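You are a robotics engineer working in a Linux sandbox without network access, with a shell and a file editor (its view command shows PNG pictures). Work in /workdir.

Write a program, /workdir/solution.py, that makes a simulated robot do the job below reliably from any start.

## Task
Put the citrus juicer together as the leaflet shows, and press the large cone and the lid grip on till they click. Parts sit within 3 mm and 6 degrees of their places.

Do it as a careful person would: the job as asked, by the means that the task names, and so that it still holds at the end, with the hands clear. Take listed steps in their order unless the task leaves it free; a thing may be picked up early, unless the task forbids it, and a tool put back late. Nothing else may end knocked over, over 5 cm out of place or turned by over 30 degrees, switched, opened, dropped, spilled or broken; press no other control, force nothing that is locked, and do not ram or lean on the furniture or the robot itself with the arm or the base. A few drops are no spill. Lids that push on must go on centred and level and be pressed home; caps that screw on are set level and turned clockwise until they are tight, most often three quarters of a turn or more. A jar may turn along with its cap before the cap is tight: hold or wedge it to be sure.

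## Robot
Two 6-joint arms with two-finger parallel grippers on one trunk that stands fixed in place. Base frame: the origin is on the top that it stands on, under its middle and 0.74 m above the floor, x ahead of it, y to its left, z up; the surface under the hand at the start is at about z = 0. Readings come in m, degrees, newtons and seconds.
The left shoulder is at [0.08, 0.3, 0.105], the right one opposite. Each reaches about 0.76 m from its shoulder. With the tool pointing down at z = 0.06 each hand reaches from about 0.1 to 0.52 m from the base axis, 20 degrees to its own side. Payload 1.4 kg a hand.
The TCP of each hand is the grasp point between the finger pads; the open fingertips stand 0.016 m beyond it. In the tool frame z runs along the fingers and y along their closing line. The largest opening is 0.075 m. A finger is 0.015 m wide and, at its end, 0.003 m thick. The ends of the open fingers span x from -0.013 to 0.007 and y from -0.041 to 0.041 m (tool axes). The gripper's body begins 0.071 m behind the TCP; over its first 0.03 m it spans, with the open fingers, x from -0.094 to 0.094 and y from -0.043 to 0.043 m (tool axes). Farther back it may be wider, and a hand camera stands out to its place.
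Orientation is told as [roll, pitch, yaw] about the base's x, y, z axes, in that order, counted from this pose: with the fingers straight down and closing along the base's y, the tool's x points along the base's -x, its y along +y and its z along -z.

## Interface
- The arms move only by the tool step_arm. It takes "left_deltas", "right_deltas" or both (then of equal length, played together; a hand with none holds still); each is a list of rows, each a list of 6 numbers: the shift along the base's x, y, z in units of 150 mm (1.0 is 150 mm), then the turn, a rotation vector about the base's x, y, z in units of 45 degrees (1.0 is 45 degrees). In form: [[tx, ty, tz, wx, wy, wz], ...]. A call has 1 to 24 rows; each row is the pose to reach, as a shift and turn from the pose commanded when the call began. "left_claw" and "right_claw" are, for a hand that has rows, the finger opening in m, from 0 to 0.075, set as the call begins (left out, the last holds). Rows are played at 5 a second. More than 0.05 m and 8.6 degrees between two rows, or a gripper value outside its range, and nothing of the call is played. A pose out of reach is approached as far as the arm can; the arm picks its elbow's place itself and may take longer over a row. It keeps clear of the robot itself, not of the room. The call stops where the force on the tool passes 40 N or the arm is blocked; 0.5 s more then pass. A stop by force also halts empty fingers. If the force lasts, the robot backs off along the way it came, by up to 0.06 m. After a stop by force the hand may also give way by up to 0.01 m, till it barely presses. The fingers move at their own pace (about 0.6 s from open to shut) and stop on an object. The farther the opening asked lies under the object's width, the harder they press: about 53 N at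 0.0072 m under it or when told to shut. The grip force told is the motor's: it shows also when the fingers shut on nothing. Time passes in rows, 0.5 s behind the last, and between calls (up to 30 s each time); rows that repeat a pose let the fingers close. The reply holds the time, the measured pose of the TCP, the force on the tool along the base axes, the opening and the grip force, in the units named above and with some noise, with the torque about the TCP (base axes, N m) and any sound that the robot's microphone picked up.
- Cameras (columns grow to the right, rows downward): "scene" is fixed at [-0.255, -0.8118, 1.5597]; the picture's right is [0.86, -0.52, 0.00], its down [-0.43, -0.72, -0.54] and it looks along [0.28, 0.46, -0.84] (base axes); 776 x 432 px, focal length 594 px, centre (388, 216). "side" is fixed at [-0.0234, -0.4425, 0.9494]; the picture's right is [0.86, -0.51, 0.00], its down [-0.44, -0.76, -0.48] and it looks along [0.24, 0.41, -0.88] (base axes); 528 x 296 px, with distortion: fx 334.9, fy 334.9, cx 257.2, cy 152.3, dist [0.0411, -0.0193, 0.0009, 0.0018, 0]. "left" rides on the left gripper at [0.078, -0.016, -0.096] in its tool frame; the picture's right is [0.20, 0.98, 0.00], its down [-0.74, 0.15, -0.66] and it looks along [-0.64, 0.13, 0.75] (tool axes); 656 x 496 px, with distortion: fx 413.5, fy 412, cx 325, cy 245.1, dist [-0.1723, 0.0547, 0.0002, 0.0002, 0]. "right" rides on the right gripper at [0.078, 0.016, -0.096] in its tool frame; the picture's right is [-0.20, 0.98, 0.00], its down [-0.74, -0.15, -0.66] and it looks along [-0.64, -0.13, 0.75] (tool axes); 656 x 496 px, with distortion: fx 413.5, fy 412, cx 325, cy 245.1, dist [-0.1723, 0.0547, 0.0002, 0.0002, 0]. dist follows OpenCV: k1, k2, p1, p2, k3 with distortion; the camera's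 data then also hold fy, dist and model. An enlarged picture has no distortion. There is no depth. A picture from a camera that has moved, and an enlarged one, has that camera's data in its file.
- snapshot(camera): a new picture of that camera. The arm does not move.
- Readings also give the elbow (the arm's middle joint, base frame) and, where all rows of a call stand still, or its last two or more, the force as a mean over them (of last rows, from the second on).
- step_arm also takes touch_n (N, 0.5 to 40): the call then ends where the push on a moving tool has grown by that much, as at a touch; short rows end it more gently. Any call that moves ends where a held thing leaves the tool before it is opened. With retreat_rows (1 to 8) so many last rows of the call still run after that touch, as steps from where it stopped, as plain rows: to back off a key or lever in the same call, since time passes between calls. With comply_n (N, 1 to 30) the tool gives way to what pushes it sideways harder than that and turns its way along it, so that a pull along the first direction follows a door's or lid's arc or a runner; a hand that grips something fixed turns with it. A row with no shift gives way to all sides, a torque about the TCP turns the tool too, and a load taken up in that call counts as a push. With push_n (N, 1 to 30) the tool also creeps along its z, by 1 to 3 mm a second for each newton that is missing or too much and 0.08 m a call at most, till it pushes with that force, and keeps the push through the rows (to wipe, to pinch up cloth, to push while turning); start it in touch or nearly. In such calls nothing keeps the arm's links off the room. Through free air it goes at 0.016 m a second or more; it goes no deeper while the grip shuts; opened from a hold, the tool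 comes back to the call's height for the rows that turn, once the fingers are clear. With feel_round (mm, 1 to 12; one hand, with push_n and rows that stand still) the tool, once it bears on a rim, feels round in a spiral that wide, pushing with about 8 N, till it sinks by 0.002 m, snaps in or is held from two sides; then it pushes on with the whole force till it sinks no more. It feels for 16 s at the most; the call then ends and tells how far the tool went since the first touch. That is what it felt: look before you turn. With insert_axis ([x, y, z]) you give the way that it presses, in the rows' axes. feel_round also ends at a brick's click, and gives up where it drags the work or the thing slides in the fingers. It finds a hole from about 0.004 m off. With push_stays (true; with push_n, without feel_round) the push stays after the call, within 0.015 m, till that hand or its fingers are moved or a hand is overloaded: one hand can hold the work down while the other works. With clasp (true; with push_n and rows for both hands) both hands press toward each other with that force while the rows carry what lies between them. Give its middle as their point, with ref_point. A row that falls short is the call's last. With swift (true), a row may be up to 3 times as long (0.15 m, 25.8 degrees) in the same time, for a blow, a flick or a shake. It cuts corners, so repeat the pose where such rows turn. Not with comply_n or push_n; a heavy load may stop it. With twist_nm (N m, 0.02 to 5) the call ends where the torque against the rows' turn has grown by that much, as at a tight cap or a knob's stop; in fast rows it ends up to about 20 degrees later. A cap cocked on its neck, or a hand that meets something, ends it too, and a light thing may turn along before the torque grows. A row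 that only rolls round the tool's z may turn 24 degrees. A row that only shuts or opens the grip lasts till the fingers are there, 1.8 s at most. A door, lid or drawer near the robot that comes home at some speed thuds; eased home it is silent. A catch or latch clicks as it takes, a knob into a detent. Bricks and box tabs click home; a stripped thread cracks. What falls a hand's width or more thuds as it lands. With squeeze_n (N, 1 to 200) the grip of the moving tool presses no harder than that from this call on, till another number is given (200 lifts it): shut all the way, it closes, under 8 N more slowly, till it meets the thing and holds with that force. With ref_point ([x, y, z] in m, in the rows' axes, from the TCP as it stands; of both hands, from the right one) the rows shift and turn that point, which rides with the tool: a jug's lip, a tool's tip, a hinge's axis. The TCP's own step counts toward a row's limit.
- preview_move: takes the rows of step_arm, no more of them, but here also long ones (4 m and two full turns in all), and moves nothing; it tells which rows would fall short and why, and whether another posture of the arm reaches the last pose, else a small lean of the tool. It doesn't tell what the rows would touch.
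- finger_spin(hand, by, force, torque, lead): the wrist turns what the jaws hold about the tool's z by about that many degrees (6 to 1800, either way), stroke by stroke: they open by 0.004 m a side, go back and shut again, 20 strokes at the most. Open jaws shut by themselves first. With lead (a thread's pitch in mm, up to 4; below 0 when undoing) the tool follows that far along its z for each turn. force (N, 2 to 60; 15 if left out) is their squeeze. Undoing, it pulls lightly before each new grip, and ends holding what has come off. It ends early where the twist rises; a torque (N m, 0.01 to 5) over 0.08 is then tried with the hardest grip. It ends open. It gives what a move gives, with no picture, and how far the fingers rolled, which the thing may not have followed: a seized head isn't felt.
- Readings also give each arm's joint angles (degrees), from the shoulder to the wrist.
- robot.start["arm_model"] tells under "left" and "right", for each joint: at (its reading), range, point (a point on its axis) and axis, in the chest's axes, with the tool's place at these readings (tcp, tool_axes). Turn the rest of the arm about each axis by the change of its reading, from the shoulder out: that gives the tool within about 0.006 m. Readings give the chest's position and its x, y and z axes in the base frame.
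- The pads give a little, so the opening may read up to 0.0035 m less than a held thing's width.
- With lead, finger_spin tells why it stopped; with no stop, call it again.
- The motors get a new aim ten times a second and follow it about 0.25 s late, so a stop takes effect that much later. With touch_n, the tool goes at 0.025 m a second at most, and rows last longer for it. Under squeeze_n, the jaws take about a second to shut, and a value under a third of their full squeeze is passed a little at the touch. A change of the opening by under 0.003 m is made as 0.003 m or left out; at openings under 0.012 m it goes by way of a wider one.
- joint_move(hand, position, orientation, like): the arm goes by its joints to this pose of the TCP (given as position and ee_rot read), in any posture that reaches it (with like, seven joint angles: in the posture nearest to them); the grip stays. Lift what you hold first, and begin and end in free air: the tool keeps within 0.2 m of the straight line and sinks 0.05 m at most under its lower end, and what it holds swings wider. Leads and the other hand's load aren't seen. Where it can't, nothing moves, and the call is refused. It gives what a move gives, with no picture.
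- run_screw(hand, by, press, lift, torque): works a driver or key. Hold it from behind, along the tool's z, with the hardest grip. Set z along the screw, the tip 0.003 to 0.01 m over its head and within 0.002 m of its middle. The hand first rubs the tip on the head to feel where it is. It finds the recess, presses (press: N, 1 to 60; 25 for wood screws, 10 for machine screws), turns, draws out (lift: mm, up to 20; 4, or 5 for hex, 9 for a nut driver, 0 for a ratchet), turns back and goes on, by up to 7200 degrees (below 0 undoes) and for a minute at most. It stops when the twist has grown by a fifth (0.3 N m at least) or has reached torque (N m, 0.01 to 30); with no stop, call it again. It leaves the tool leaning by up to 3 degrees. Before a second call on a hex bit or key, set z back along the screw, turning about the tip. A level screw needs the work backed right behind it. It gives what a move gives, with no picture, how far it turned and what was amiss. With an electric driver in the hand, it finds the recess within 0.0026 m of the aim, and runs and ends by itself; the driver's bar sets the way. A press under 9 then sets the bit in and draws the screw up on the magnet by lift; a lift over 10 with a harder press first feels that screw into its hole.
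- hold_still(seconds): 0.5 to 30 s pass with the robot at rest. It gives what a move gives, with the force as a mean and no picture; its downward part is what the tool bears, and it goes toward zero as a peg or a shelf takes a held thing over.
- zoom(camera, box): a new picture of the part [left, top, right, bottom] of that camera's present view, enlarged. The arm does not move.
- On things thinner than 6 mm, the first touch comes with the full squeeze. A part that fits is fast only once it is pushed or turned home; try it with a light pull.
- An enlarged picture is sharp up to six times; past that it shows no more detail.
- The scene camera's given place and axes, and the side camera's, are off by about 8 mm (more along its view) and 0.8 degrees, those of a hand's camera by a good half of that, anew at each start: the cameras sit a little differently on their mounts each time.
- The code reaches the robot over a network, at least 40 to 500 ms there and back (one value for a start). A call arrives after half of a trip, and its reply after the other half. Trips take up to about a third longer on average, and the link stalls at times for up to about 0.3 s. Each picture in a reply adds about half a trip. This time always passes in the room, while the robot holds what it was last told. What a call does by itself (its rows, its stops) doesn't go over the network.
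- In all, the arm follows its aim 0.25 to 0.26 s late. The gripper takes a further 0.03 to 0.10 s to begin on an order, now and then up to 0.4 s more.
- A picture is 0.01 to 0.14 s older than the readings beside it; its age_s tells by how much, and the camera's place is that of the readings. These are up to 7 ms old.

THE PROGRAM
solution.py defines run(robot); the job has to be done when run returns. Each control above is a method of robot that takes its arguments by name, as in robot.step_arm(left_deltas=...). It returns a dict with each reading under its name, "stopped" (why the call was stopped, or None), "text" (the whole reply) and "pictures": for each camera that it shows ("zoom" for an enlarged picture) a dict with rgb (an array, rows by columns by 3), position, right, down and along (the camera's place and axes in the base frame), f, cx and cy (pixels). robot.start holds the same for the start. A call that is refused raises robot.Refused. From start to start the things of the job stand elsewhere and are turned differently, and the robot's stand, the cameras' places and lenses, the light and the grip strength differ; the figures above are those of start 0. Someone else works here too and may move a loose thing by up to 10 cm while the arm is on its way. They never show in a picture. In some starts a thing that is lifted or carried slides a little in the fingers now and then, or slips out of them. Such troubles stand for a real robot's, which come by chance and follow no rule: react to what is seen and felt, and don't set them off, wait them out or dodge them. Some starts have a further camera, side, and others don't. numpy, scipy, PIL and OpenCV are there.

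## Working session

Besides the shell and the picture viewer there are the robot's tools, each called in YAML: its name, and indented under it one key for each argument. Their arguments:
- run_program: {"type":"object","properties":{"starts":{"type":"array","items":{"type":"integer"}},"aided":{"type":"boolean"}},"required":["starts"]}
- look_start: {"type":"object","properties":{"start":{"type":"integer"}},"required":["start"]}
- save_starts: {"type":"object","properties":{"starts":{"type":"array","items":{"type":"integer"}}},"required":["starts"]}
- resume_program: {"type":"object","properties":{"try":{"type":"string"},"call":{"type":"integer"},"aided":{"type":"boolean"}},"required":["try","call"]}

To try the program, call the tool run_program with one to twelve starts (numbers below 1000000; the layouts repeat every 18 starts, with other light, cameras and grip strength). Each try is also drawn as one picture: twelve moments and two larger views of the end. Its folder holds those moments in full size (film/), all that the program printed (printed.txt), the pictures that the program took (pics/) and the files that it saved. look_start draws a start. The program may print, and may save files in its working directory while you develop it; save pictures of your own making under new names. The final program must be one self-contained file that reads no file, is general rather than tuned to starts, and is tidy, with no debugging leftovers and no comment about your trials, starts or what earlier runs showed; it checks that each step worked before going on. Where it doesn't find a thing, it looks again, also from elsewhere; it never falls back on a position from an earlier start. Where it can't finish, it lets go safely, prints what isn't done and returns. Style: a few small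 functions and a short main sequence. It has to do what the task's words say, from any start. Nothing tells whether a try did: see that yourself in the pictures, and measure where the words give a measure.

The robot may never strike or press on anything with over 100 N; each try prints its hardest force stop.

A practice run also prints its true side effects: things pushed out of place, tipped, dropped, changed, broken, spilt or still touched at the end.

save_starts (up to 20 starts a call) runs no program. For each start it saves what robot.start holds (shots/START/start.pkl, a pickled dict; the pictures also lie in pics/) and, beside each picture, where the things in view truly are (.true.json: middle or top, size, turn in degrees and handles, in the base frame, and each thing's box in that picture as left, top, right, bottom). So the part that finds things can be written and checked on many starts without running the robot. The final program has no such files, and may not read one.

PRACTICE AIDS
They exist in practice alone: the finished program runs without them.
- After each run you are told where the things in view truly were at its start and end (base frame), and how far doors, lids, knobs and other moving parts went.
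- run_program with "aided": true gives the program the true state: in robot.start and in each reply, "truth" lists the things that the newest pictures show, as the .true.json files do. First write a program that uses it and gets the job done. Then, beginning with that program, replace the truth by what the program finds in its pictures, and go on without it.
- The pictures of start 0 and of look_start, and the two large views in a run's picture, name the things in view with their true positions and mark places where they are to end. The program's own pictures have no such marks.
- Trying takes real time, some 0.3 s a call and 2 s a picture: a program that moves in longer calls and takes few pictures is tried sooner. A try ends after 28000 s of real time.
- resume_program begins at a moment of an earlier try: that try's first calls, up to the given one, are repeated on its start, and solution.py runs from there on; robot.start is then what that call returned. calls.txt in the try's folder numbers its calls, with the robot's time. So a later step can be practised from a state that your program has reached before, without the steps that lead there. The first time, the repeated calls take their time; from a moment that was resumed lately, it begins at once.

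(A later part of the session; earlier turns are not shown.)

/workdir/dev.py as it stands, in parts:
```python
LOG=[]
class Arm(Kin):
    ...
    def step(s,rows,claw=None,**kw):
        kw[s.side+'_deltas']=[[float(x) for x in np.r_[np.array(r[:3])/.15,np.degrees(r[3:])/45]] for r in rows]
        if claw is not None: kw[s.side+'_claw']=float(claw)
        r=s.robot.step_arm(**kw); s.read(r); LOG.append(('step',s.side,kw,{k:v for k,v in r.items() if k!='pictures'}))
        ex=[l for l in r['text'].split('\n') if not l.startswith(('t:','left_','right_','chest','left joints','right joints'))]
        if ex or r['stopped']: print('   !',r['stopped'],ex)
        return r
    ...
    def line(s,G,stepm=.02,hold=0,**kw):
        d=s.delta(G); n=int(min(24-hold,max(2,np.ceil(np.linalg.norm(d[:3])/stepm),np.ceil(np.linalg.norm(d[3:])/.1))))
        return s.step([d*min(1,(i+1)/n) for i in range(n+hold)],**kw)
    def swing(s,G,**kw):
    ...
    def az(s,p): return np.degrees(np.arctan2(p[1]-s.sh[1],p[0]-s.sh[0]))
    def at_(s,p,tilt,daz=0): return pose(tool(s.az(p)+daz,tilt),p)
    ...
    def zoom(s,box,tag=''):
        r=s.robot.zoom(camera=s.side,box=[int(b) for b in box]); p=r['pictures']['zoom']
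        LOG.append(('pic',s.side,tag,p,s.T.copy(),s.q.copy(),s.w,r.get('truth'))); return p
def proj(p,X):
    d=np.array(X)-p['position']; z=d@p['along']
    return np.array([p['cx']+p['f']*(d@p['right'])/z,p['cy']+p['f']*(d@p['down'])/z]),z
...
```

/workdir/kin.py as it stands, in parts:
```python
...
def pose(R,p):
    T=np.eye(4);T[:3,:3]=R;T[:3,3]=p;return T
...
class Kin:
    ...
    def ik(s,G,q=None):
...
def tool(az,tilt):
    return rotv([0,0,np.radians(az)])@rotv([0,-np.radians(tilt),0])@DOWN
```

View /workdir/v/a.png

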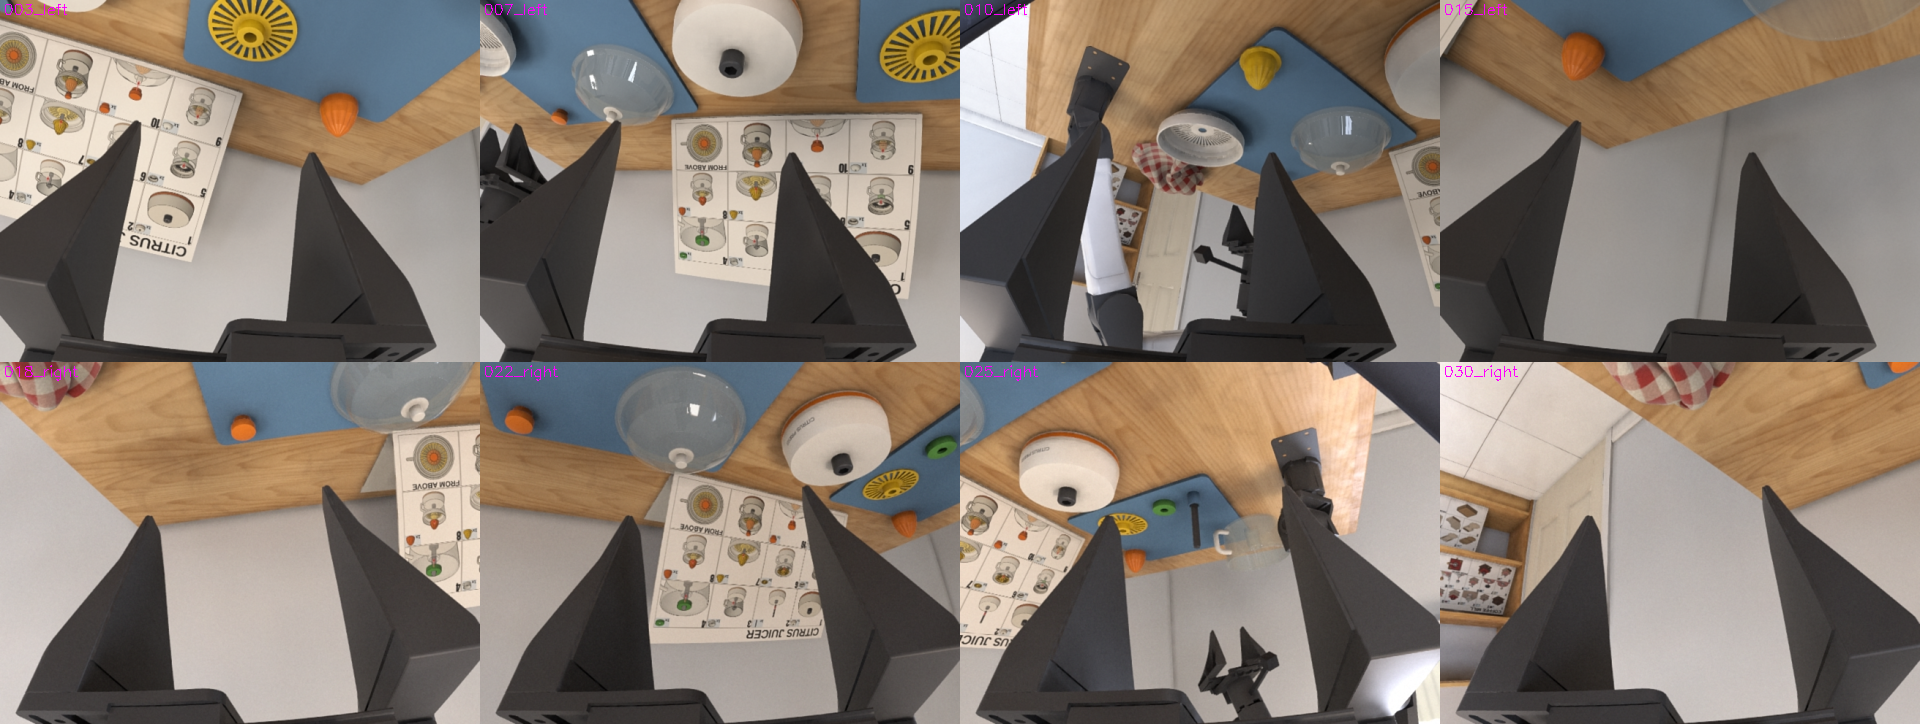

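View /workdir/v/b.png

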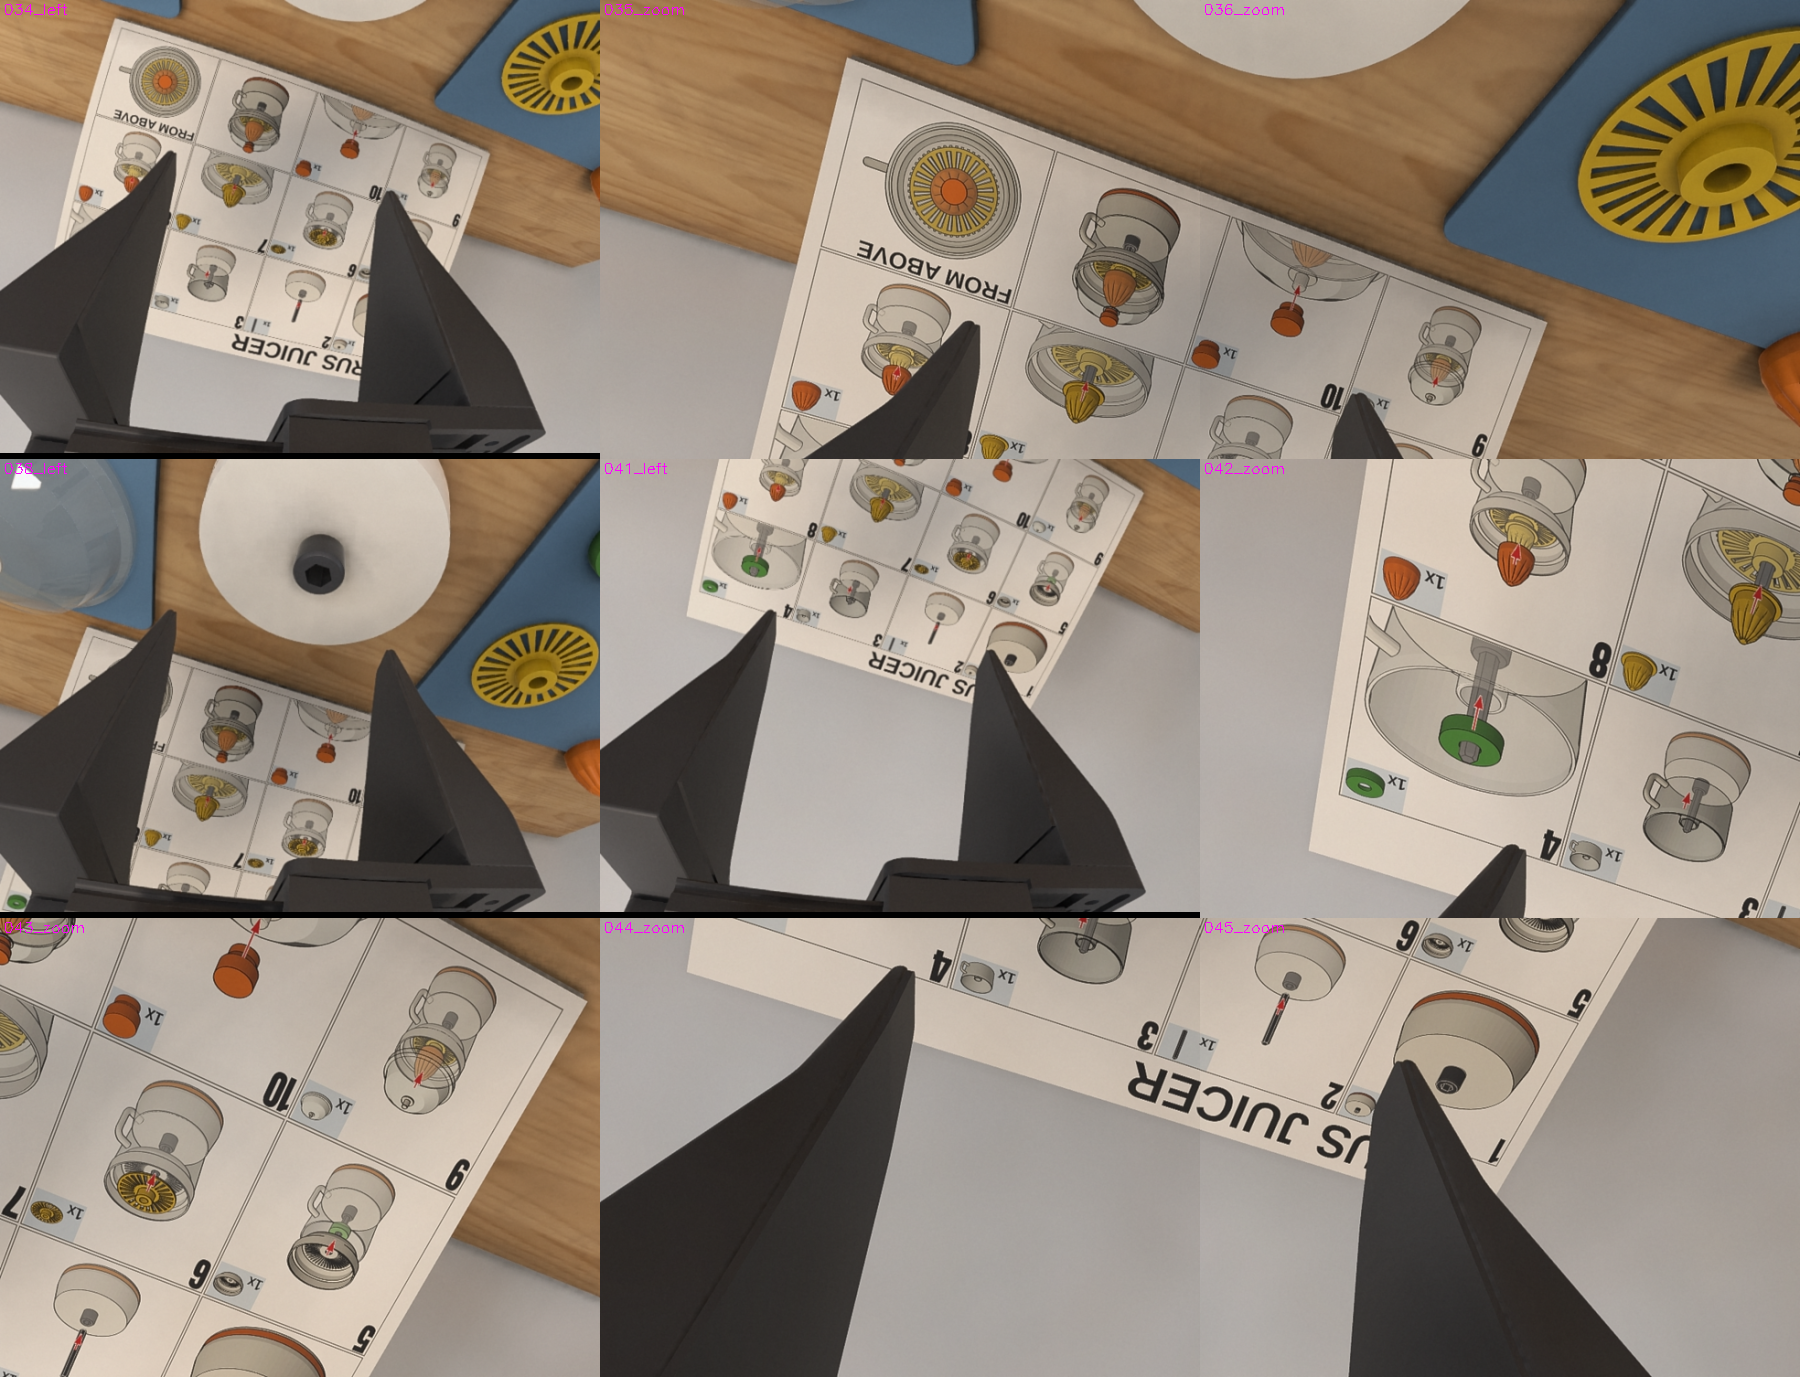

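View /workdir/v/c.png

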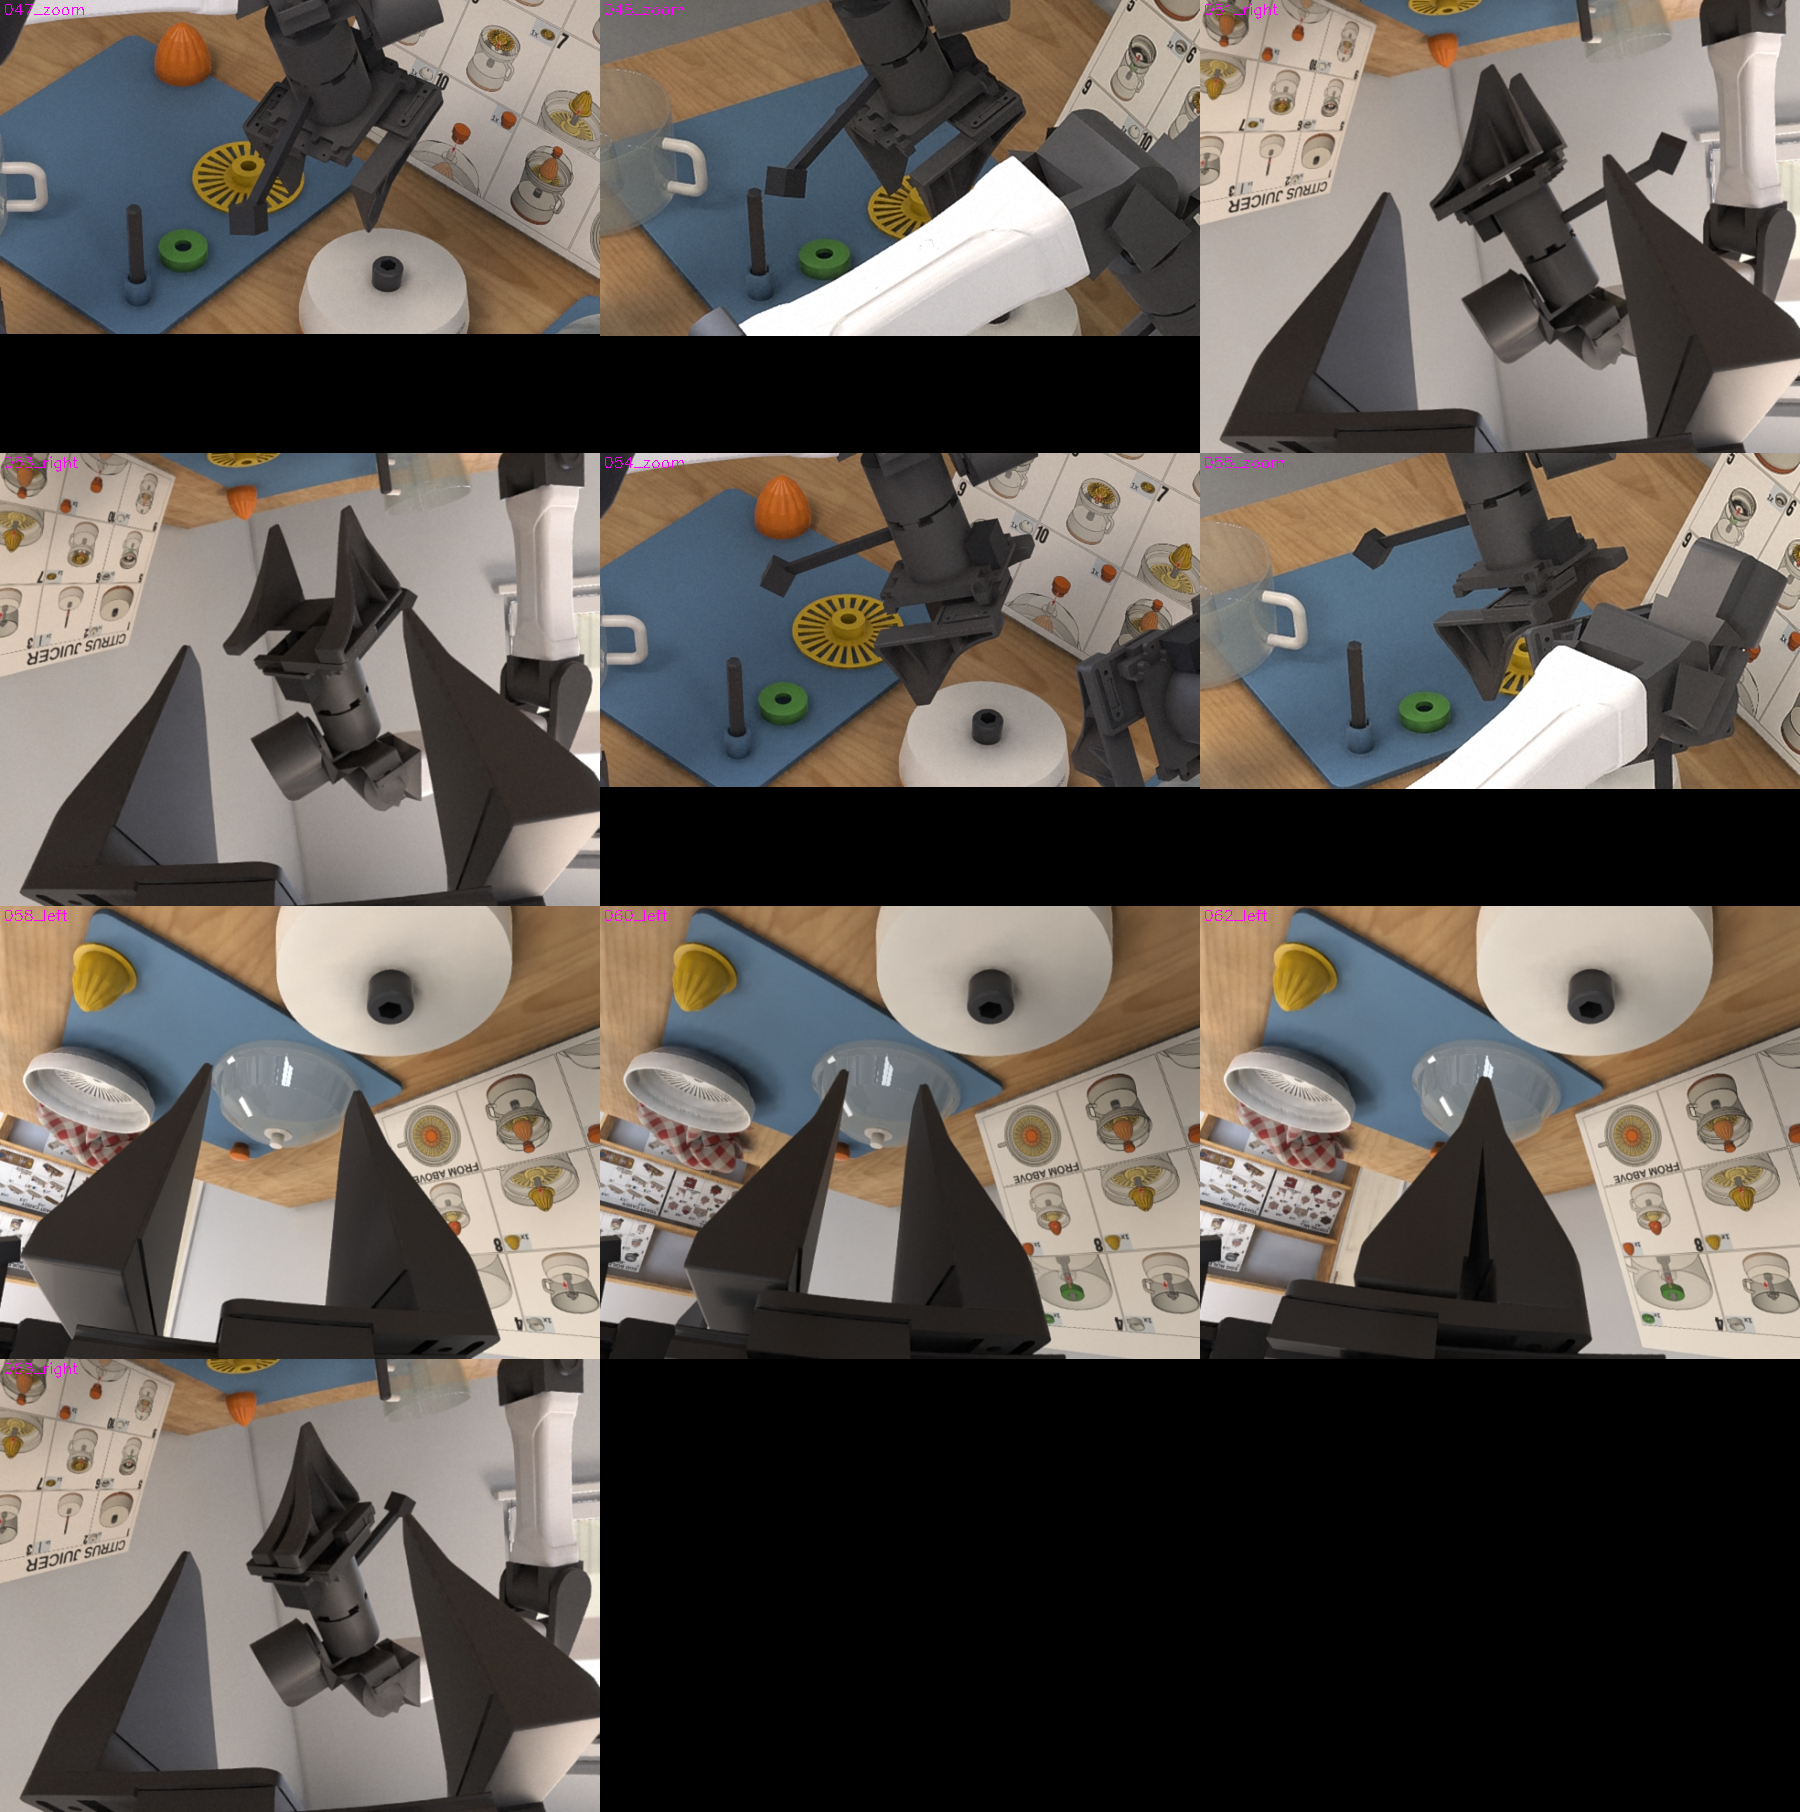

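```bash
cd /workdir
cat > e2.py <<'E'
def lookpose(a,X,tilt,d,daz=0,up=.3):
    sg=1 if a.side=='left' else -1
    c=np.array([.078,-.016*sg,-.096]); al=np.array([-.64,.13*sg,.75]); dn=np.array([-.74,.15*sg,-.66])
    v=al-up*dn; v/=np.linalg.norm(v); R=tool(a.az(X)+daz,tilt)
    while True:
        p=X-R@(c+d*v)
        if p[2]>=.14 and (p+R@c)[2]>.15: return pose(R,p)
        d+=.01
def main(robot):
    T={t['name']:t for t in robot.start['truth']}
    L,R=Arm(robot,'left'),Arm(robot,'right')
    for a,names in ((L,['juicer motor base','drive shaft','green collar','pulp disc','large cone','juice jug']),(R,['juicer motor base','juicer lid','lid grip','white strainer','small cone'])):
        a.swing(a.at_(a.T[:3,3]+[-.05,0,.06],20))
        for n in names:
            X=np.array(T[n]['centre']); k=0
            for tilt,daz in ((0,0),(25,-30),(25,30),(0,70),(0,-70),(-10,100),(-10,-100),(20,80),(20,-80),(-15,0)):
                G=lookpose(a,X,tilt,.2,daz)
                q,e=a.ik(G)
                if e>1e-3 or np.linalg.norm((G[:3,3]-a.sh)[:2])<.13 or np.degrees(q[2])>140: continue
                a.swing(G); a.step([np.zeros(6)]*2)
                p=a.zoom([0,0,656,496],n)
                (u,v),z=proj(p,X); h=(np.linalg.norm(T[n]['size'][1:])*.55+.015)*p['f']/z
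                try: p=a.zoom([u-h,v-h,u+h,v+h],n+' z')
                except robot.Refused as e: print(e)
                print(n,tilt,daz,np.degrees(q),p['f'],p['cx'],p['cy'],u,v,h)
                k+=1
                if k==3: break
        a.swing(a.at_([.3,a.sh[1]*1.4,.22],25))
E
cat kin.py dev.py e2.py > solution.py
```

```text
(no output)
```

run_program:
  starts: [10,13]
  aided: true

```text
start 10: the program ran to its end; ended at 150 s after 127 calls; force stops 0; side effects: none; picture: runs/004_start10/film.png
truly, at the start (base frame, m): juicer motor base middle [0.459, 0.004, 0.038], turned 93.0 degrees; drive shaft middle [0.235, 0.182, 0.062], turned -92.0 degrees; juice jug middle [0.288, 0.339, 0.051], turned 88.0 degrees; green collar middle [0.336, 0.18, 0.015], turned -47.0 degrees; white strainer middle [0.297, -0.355, 0.028], turned -90.0 degrees; pulp disc middle [0.446, 0.205, 0.017], turned -92.0 degrees; small cone middle [0.141, -0.184, 0.023], turned 90.0 degrees; juicer lid middle [0.445, -0.21, 0.045], turned -90.0 degrees; large cone middle [0.473, 0.4, 0.037], turned 65.0 degrees; lid grip middle [0.49, -0.384, 0.019], turned -66.0 degrees; blue drying board middle [0.359, 0.298, 0.017], turned -92.0 degrees; blue drying board middle [0.375, -0.28, 0.004], turned -90.0 degrees; red napkin middle [0.308, -0.572, 0.021], its own corners [[0.313, -0.552, 0.001], [0.404, -0.596, 0.002], [0.371, -0.49, 0.001], [0.207, -0.534, 0.001]], 33% lying open; juicer leaflet middle [0.66, 0.022, 0.133], turned -92.0 degrees
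truly, at the end (base frame, m): juicer motor base middle [0.459, 0.004, 0.038], turned 93.0 degrees; drive shaft middle [0.235, 0.182, 0.062], turned -92.0 degrees; juice jug middle [0.288, 0.339, 0.051], turned 88.0 degrees; green collar middle [0.336, 0.18, 0.015], turned -47.0 degrees; white strainer middle [0.297, -0.355, 0.028], turned -90.0 degrees; pulp disc middle [0.446, 0.205, 0.017], turned -92.0 degrees; small cone middle [0.141, -0.184, 0.023], turned 90.0 degrees; juicer lid middle [0.445, -0.21, 0.045], turned -90.0 degrees; large cone middle [0.422, 0.414, 0.037], turned 68.0 degrees; lid grip middle [0.49, -0.384, 0.019], turned -66.0 degrees; red napkin middle [0.308, -0.572, 0.021], its own corners [[0.313, -0.552, 0.001], [0.404, -0.596, 0.002], [0.371, -0.49, 0.001], [0.207, -0.534, 0.001]], 33% lying open; blue drying board middle [0.359, 0.298, 0.017], turned -92.0 degrees; blue drying board middle [0.375, -0.28, 0.004], turned -90.0 degrees
6  122.6128  68.1614  72.8267 -41.5129] 359.0 325.0 247.9 327.54928434079784 137.99726541589362 185.74024911892982
-47 is not a number from 0 to 496
juice jug 25 30 [  5.6484 -28.4933 122.2283  68.1123 107.4834  42.5114] 359.0 325.0 247.9 327.0275771298815 140.28941721036912 187.91419566901635
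-32 is not a number from 0 to 496
juicer motor base 25 -30 [ 44.4845  28.6857  65.1267  65.8034 104.8064  34.5135] 359.0 325.0 247.9 330.20496869275144 133.58030886538566 166.44383863828145
-39 is not a number from 0 to 496
juicer motor base 25 30 [ 30.9017  27.4419  67.0084  64.9682  75.4846 -33.7361] 359.0 325.0 247.9 327.03591643471844 130.95711784346614 169.95866987367967
-31 is not a number from 0 to 496
juicer lid 25 -30 [ 21.7859   5.2106  95.6177  59.1503 105.3106  35.9187] 359.0 325.0 247.9 321.4148211963904 157.97213109604246 189.267018039739
-38 is not a number from 0 to 496
juicer lid 25 30 [  5.3043   4.3927  96.5247  58.8558  74.9754 -35.1378] 359.0 325.0 247.9 330.83904663843646 149.47392516817064 188.14231402246511
-64 is not a number from 0 to 496
juicer lid -10 100 [ 25.1837  26.6564  70.4348  83.262  100.004  -87.9301] 359.0 325.0 247.9 321.30572222594935 132.95796286492237 197.65082520107563
lid grip 25 -30 [  0.0695  10.0786  89.9453  60.6105 106.1514  38.3469] 1963.5 362.2 673.7 318.2951067448805 158.53290545409573 50.72828633104056
lid grip 25 30 [-20.6101   8.2133  92.1601  59.8375  74.3885 -36.8008] 1937.5 303.8 775.8 330.2936411684305 136.44193887314682 50.97206034161962
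-46 is not a number from 0 to 496
white strainer 0 0 [-12.4823   0.2368 100.5664  79.1932  90.005    0.5963] 359.0 325.0 247.9 326.01954678748916 126.77233369315663 172.9248095129887
-3 is not a number from 0 to 496
white strainer 25 -30 [  9.6078 -28.9706 121.4907  71.6924 109.6353  49.9398] 359.0 325.0 247.9 331.2717942554794 143.636498464564 147.33071775315614
-9 is not a number from 0 to 496
white strainer 25 30 [-33.3474 -31.046  122.5037  71.9413  71.04   -47.4777] 359.0 325.0 247.9 329.58498768524464 141.48688976429742 150.9643317099088
small cone 0 70 [ 64.7824 -26.8205 120.1746  86.6422  90.0063 -60.2397] 1133.7 345.5 551.2 319.3533880733456 141.247331733762 86.675775533771
small cone 0 -70 [ 46.6148 -25.4099 119.4242  85.9812  90.004   61.5927] 1180.6 318.9 550.6 328.34684124758957 145.11156111035888 83.83994483581502
small cone -10 -100 [ 25.4786 -25.5444 121.5546  87.3606  80.5855  70.1784] 1142.5 354.5 593.4 316.1607830344084 127.5749989315319 85.13900719791641

start 13: the program ran to its end; ended at 153 s after 126 calls; force stops 0; side effects: none; picture: runs/004_start13/film.png
truly, at the start (base frame, m): juicer motor base middle [0.43, 0.009, 0.038], turned -177.0 degrees; drive shaft middle [0.251, 0.165, 0.062], turned -90.0 degrees; juice jug middle [0.289, 0.381, 0.051], turned 33.0 degrees; green collar middle [0.296, 0.187, 0.015], turned -82.0 degrees; white strainer middle [0.284, -0.345, 0.028], turned -92.0 degrees; pulp disc middle [0.461, 0.193, 0.017], turned -90.0 degrees; small cone middle [0.121, -0.13, 0.023], turned -23.0 degrees; juicer lid middle [0.437, -0.205, 0.045], turned -92.0 degrees; large cone middle [0.51, 0.344, 0.037], turned 155.0 degrees; lid grip middle [0.449, -0.437, 0.019], turned -76.0 degrees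; blue drying board middle [0.371, 0.284, 0.017], turned -90.0 degrees; blue drying board middle [0.364, -0.273, 0.004], turned -92.0 degrees; red napkin middle [0.308, -0.572, 0.021], its own corners [[0.313, -0.552, 0.001], [0.404, -0.596, 0.002], [0.371, -0.49, 0.001], [0.207, -0.534, 0.001]], 33% lying open; juicer leaflet middle [0.652, 0.045, 0.133], turned -90.0 degrees
truly, at the end (base frame, m): juicer motor base middle [0.43, 0.009, 0.038], turned -177.0 degrees; drive shaft middle [0.251, 0.165, 0.062], turned -90.0 degrees; juice jug middle [0.289, 0.381, 0.051], turned 33.0 degrees; green collar middle [0.296, 0.187, 0.015], turned -82.0 degrees; white strainer middle [0.284, -0.345, 0.028], turned -92.0 degrees; pulp disc middle [0.461, 0.193, 0.017], turned -90.0 degrees; small cone middle [0.121, -0.13, 0.023], turned -23.0 degrees; juicer lid middle [0.437, -0.205, 0.045], turned -92.0 degrees; large cone middle [0.51, 0.344, 0.037], turned 155.0 degrees; lid grip middle [0.449, -0.437, 0.019], turned -76.0 degrees; red napkin middle [0.308, -0.572, 0.021], its own corners [[0.313, -0.552, 0.001], [0.404, -0.596, 0.002], [0.371, -0.49, 0.001], [0.207, -0.534, 0.001]], 33% lying open; blue drying board middle [0.371, 0.284, 0.017], turned -90.0 degrees; blue drying board middle [0.364, -0.273, 0.004], turned -92.0 degrees
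6
juice jug 25 30 [ -5.1118 -26.0894 121.0299  66.6177 107.1828  41.5353] 359.0 325.0 247.9 328.43991222838196 136.12407887474285 188.26032179601057
-23 is not a number from 0 to 496
juicer motor base 25 -30 [ 47.4009  23.602   72.5913  63.5102 104.9255  34.854 ] 359.0 325.0 247.9 335.07958708319586 140.75664744752783 164.25798102189688
-35 is not a number from 0 to 496
juicer motor base 25 30 [ 33.1304  22.4491  74.2427  62.8105  75.3591 -34.0614] 359.0 325.0 247.9 324.53142988118805 133.37227413617543 169.369120247703
-40 is not a number from 0 to 496
juicer lid 25 -30 [ 22.954    3.7609  97.2077  59.0577 105.3698  36.0975] 359.0 325.0 247.9 315.60250052035025 149.27870903229518 189.82830312672846
-55 is not a number from 0 to 496
juicer lid 25 30 [  6.0934   2.9477  98.093   58.7839  74.9007 -35.3281] 359.0 325.0 247.9 332.66425781149724 134.97620028355436 190.01750913761168
-61 is not a number from 0 to 496
juicer lid 0 70 [ 19.2096  30.6454  62.0155  87.3389  89.9998 -64.9194] 359.0 325.0 247.9 316.3840499771122 138.6641929304467 200.36568449494993
lid grip 25 -30 [ -7.3838   4.5577  96.2035  60.1206 106.4471  39.2322] 1979.4 364.7 694.5 318.00860014930186 154.956491420769 50.91300826994097
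lid grip 25 30 [-29.7875   2.6917  98.24    59.498   74.1028 -37.6038] 1942.7 298.9 762.3 331.4374836607904 139.63051500111985 50.816944494247316
lid grip -10 100 [ -8.8988  30.446   64.0406  85.6056 100.0035 -89.4749] 1743.8 345.4 735.7 321.424100962539 133.79944299322537 56.74478701204592
-34 is not a number from 0 to 496
white strainer 0 0 [-10.7705  -3.0234 103.7609  79.2598  90.0002   0.6131] 359.0 325.0 247.9 325.33374582399705 139.12248954581196 173.41863046422034
-8 is not a number from 0 to 496
white strainer 25 -30 [ 13.5934 -31.7949 122.7334  74.0766 110.2501  52.2877] 359.0 325.0 247.9 324.83806674445674 141.44290846036984 149.51544990578546
-15 is not a number from 0 to 496
white strainer 25 30 [-33.8785 -33.9492 123.7026  74.3967  70.4112 -49.7432] 359.0 325.0 247.9 330.2045369271246 136.40317590688443 151.81055647107857
small cone 0 0 [ 71.2455 -14.2372 112.2699  81.965   90.0002   0.9953] 1144.4 341.2 543.6 320.9430555031984 144.83490984222522 86.06180839494728
small cone 0 70 [ 77.9423 -18.2829 115.1219  83.1608  89.9998 -62.3079] 1144.4 303.0 590.9 333.9289371276884 128.2797603854566 85.26572772102736
small cone 0 -70 [ 63.5274 -16.8706 114.1592  82.7086  90.002   63.2773] 1171.2 319.0 555.8 328.56602185923254 142.05907532018887 84.01844876362719
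```

```bash
cd /workdir; ls runs
```

```text
002_start11
003_start16
004_start10
004_start13
```

```bash
cd /workdir
cat > u.py <<'E'
import pickle,cv2,numpy as np
np.set_printoptions(precision=4,suppress=True,linewidth=200)
def pics(run): return [e for e in pickle.load(open(f'runs/{run}/log.pkl','rb')) if e[0]=='pic']
def mont(out,ims,cols,w,flip=True,labels=None):
    T=[]
    h=max(int(i.shape[0]*w/i.shape[1]) for i in ims)
    for k,i in enumerate(ims):
        if flip: i=i[::-1,::-1]
        j=cv2.resize(np.ascontiguousarray(i),(w,int(i.shape[0]*w/i.shape[1])),interpolation=cv2.INTER_AREA if w<i.shape[1] else cv2.INTER_CUBIC)
        t=np.zeros((h,w,3),np.uint8); t[:j.shape[0]]=j
        cv2.putText(t,str(labels[k] if labels else k),(3,14),0,.5,(255,0,255),1); T.append(t)
    while len(T)%cols: T.append(np.zeros_like(T[0]))
    cv2.imwrite(out,np.vstack([np.hstack(T[i:i+cols]) for i in range(0,len(T),cols)])[...,::-1])
E
python3 -c "
from u import *
P=pics('004_start13')
print([(i,e[2]) for i,e in enumerate(P)])
I=[i for i,e in enumerate(P) if e[2].endswith(' z') or not (i+1<len(P) and P[i+1][2].endswith(' z'))]
mont('v/a.png',[P[i][3]['rgb'] for i in I],6,320,labels=I)
"
```

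```text
[(0, 'juicer motor base'), (1, 'juicer motor base'), (2, 'drive shaft'), (3, 'drive shaft'), (4, 'drive shaft z'), (5, 'drive shaft'), (6, 'drive shaft z'), (7, 'green collar'), (8, 'green collar z'), (9, 'green collar'), (10, 'green collar z'), (11, 'green collar'), (12, 'green collar z'), (13, 'pulp disc'), (14, 'pulp disc z'), (15, 'pulp disc'), (16, 'pulp disc z'), (17, 'pulp disc'), (18, 'pulp disc z'), (19, 'large cone'), (20, 'large cone z'), (21, 'large cone'), (22, 'large cone z'), (23, 'juice jug'), (24, 'juice jug'), (25, 'juice jug'), (26, 'juicer motor base'), (27, 'juicer motor base'), (28, 'juicer lid'), (29, 'juicer lid'), (30, 'juicer lid'), (31, 'lid grip'), (32, 'lid grip z'), (33, 'lid grip'), (34, 'lid grip z'), (35, 'lid grip'), (36, 'lid grip z'), (37, 'white strainer'), (38, 'white strainer'), (39, 'white strainer'), (40, 'small cone'), (41, 'small cone z'), (42, 'small cone'), (43, 'small cone z'), (44, 'small cone'), (45, 'small cone z')]
```

View /workdir/v/a.png

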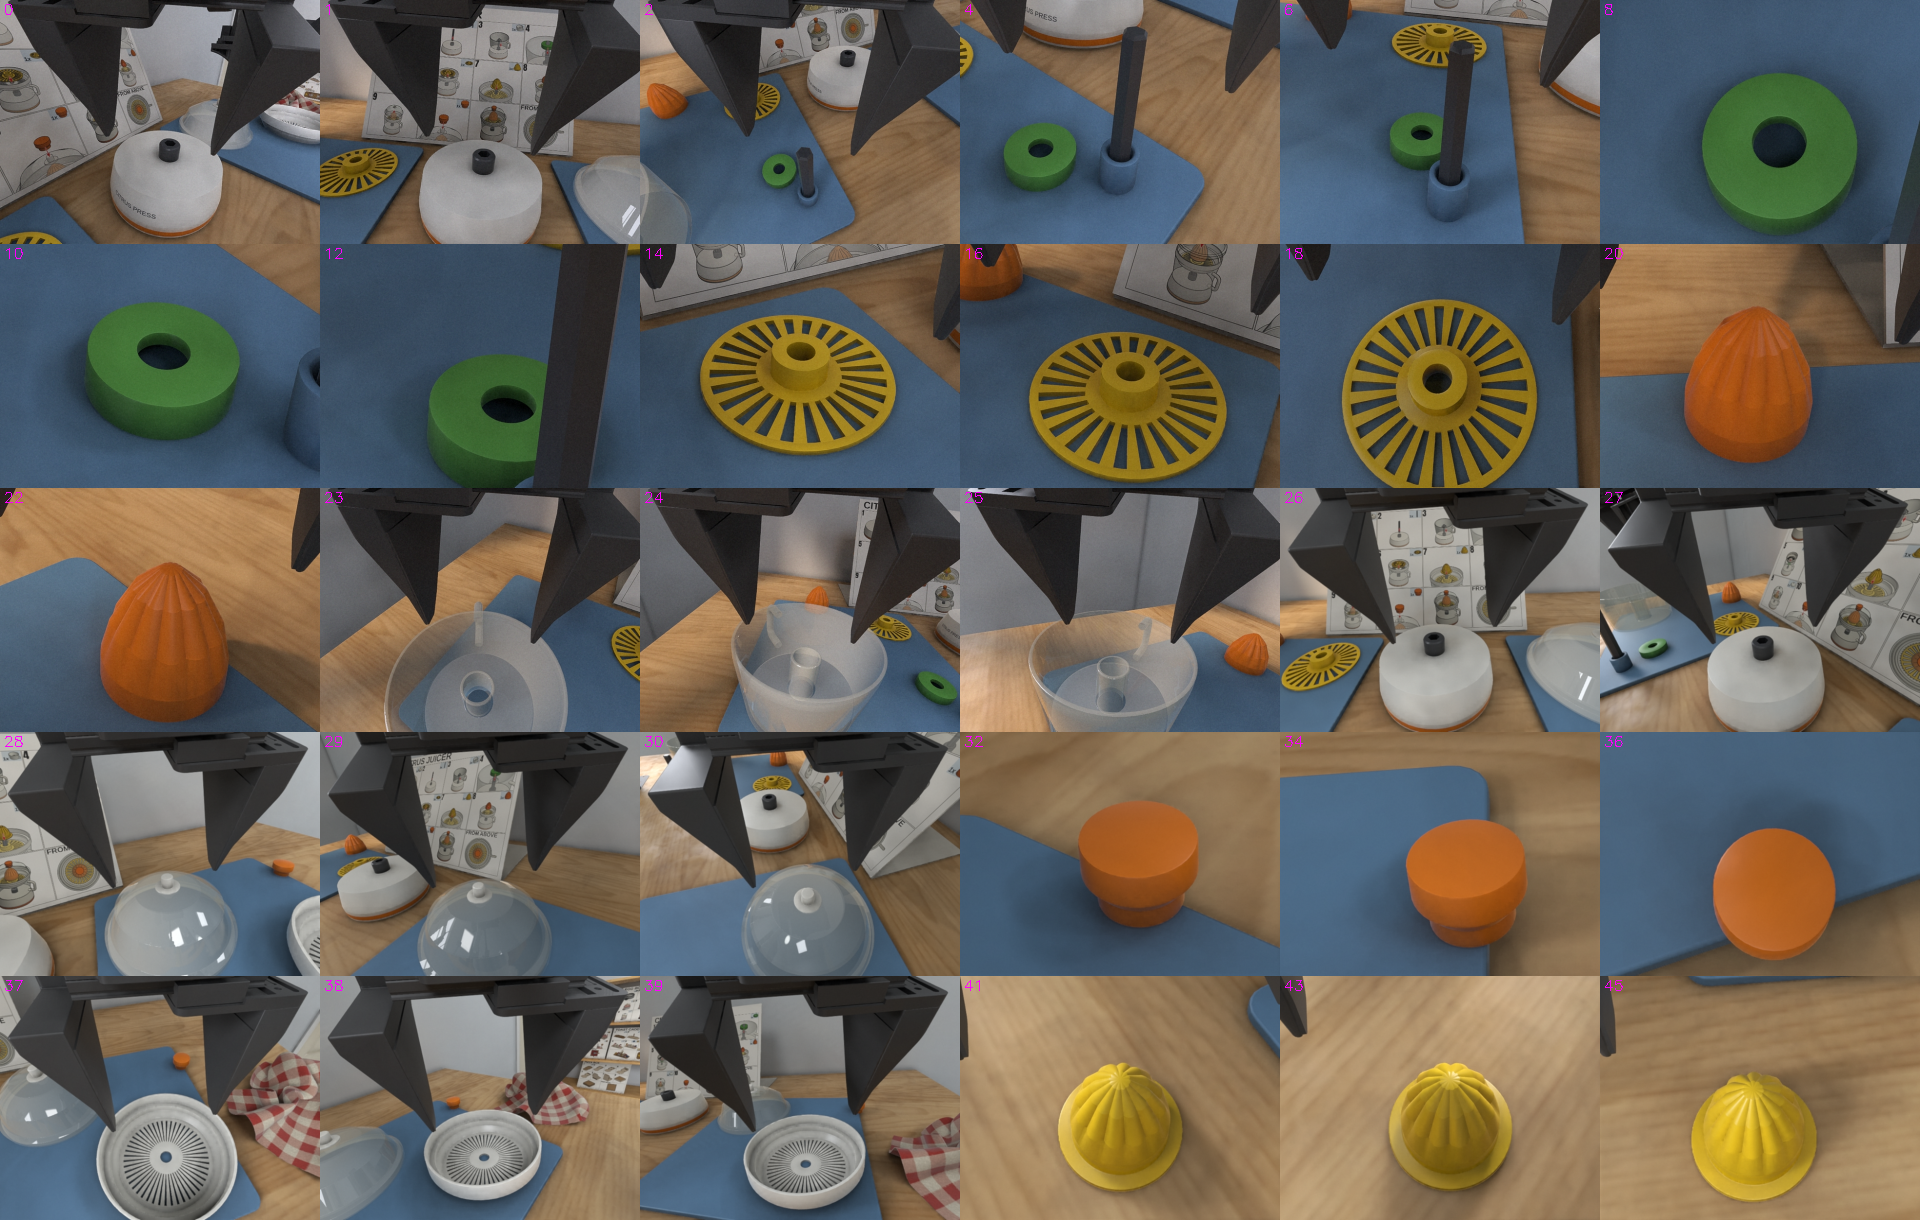

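```bash
cd /workdir; cat > e3.py <<'E'
def zat(a,p,X,rad,tag):
    (u,v),z=proj(p,X)
    if z<.08: return
    x=np.array([u-p['cx'],v-p['cy']])/p['f']; r2=x@x; x=x*(1-.1723*r2+.0547*r2*r2)*413+[325,245]; h=rad*413/z
    if not(0<x[0]<656 and 0<x[1]<496) or r2>1: return
    b=np.clip([x[0]-h,x[1]-h*.75,x[0]+h,x[1]+h*.75],0,[656,496,656,496])
    a.zoom(b,tag)
def main(robot):
    T={t['name']:t for t in robot.start['truth']}
    L,R=Arm(robot,'left'),Arm(robot,'right')
    for a in (L,R): a.swing(a.at_([.3,a.sh[1],.26],35))
    for a,views in ((L,[([.30,-.02,.09],-75,35,['juicer lid','white strainer','lid grip']),([.22,-.02,.07],-105,35,['small cone','white strainer']),([.28,.0,.08],0,35,['juicer motor base']),([.28,.0,.17],0,15,['juicer motor base']),([.30,-.02,.2],-75,20,['juicer lid','white strainer'])]),
                    (R,[([.32,.03,.08],85,35,['green collar','pulp disc','juice jug','large cone','drive shaft']),([.30,.10,.2],85,25,['juice jug','drive shaft']),([.28,0,.2],0,20,['juicer motor base']),([.28,-.3,.165],-10,2,['white strainer']),([.36,-.22,.17],10,10,['juicer lid']),([.47,-.5,.09],20,35,['lid grip'])])):
        for p,az,tilt,names in views[:5]:
            up=pose(tool(az,35),[p[0],p[1],.22]); a.swing(up); a.line(pose(tool(az,tilt),p),hold=2)
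            pic=a.zoom([0,0,656,496],'all')
            for t in LOG[-1][-1]: T[t['name']]=t
            for n in names: zat(a,pic,T[n]['centre'],max(T[n]['size'][0],T[n]['size'][2]*1.3)*.55+.03,n+' z')
            a.line(up)
        a.swing(a.at_([.3,a.sh[1],.28],35))
E
cat kin.py dev.py e3.py > solution.py
```

```text
(no output)
```

run_program:
  starts: [28]
  aided: true

```text
start 28: the program ran to its end; ended at 81 s after 63 calls; force stops 0; side effects: none; picture: runs/005_start28/film.png
truly, at the start (base frame, m): juicer motor base middle [0.459, 0.004, 0.038], turned 93.0 degrees; drive shaft middle [0.235, 0.182, 0.062], turned -92.0 degrees; juice jug middle [0.288, 0.339, 0.051], turned 88.0 degrees; green collar middle [0.336, 0.18, 0.015], turned -47.0 degrees; white strainer middle [0.297, -0.355, 0.028], turned -90.0 degrees; pulp disc middle [0.446, 0.205, 0.017], turned -92.0 degrees; small cone middle [0.141, -0.184, 0.023], turned 90.0 degrees; juicer lid middle [0.445, -0.21, 0.045], turned -90.0 degrees; large cone middle [0.473, 0.4, 0.037], turned 65.0 degrees; lid grip middle [0.49, -0.384, 0.019], turned -66.0 degrees; blue drying board middle [0.359, 0.298, 0.017], turned -92.0 degrees; blue drying board middle [0.375, -0.28, 0.004], turned -90.0 degrees; red napkin middle [0.308, -0.572, 0.021], its own corners [[0.313, -0.552, 0.001], [0.404, -0.596, 0.002], [0.371, -0.49, 0.001], [0.207, -0.534, 0.001]], 33% lying open; juicer leaflet middle [0.66, 0.022, 0.133], turned -92.0 degrees
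truly, at the end (base frame, m): juicer motor base middle [0.459, 0.004, 0.038], turned 93.0 degrees; drive shaft middle [0.235, 0.182, 0.062], turned -92.0 degrees; juice jug middle [0.288, 0.339, 0.051], turned 88.0 degrees; green collar middle [0.336, 0.18, 0.015], turned -47.0 degrees; white strainer middle [0.297, -0.355, 0.028], turned -90.0 degrees; pulp disc middle [0.446, 0.205, 0.017], turned -92.0 degrees; small cone middle [0.141, -0.184, 0.023], turned 90.0 degrees; juicer lid middle [0.456, -0.275, 0.045], turned -89.0 degrees; large cone middle [0.473, 0.4, 0.037], turned 65.0 degrees; lid grip middle [0.49, -0.384, 0.019], turned -66.0 degrees; blue drying board middle [0.375, -0.28, 0.004], turned -90.0 degrees; blue drying board middle [0.359, 0.298, 0.017], turned -92.0 degrees; red napkin middle [0.308, -0.572, 0.021], its own corners [[0.313, -0.552, 0.001], [0.404, -0.596, 0.002], [0.371, -0.49, 0.001], [0.207, -0.534, 0.001]], 33% lying open
```

```bash
cd /workdir; python3 -c "
from u import *
P=pics('005_start28')
print([(i,e[2]) for i,e in enumerate(P)])
I=[i for i,e in enumerate(P) if any(k in e[2] for k in ['lid z','strainer','jug','base'])]
mont('v/a.png',[P[i][3]['rgb'] for i in I],4,480,labels=I)
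"
```

```text
[(0, 'all'), (1, 'juicer lid z'), (2, 'white strainer z'), (3, 'lid grip z'), (4, 'all'), (5, 'small cone z'), (6, 'white strainer z'), (7, 'all'), (8, 'juicer motor base z'), (9, 'all'), (10, 'juicer motor base z'), (11, 'all'), (12, 'juicer lid z'), (13, 'white strainer z'), (14, 'all'), (15, 'green collar z'), (16, 'pulp disc z'), (17, 'juice jug z'), (18, 'large cone z'), (19, 'drive shaft z'), (20, 'all'), (21, 'juice jug z'), (22, 'drive shaft z'), (23, 'all'), (24, 'juicer motor base z'), (25, 'all'), (26, 'white strainer z'), (27, 'all'), (28, 'juicer lid z')]
```

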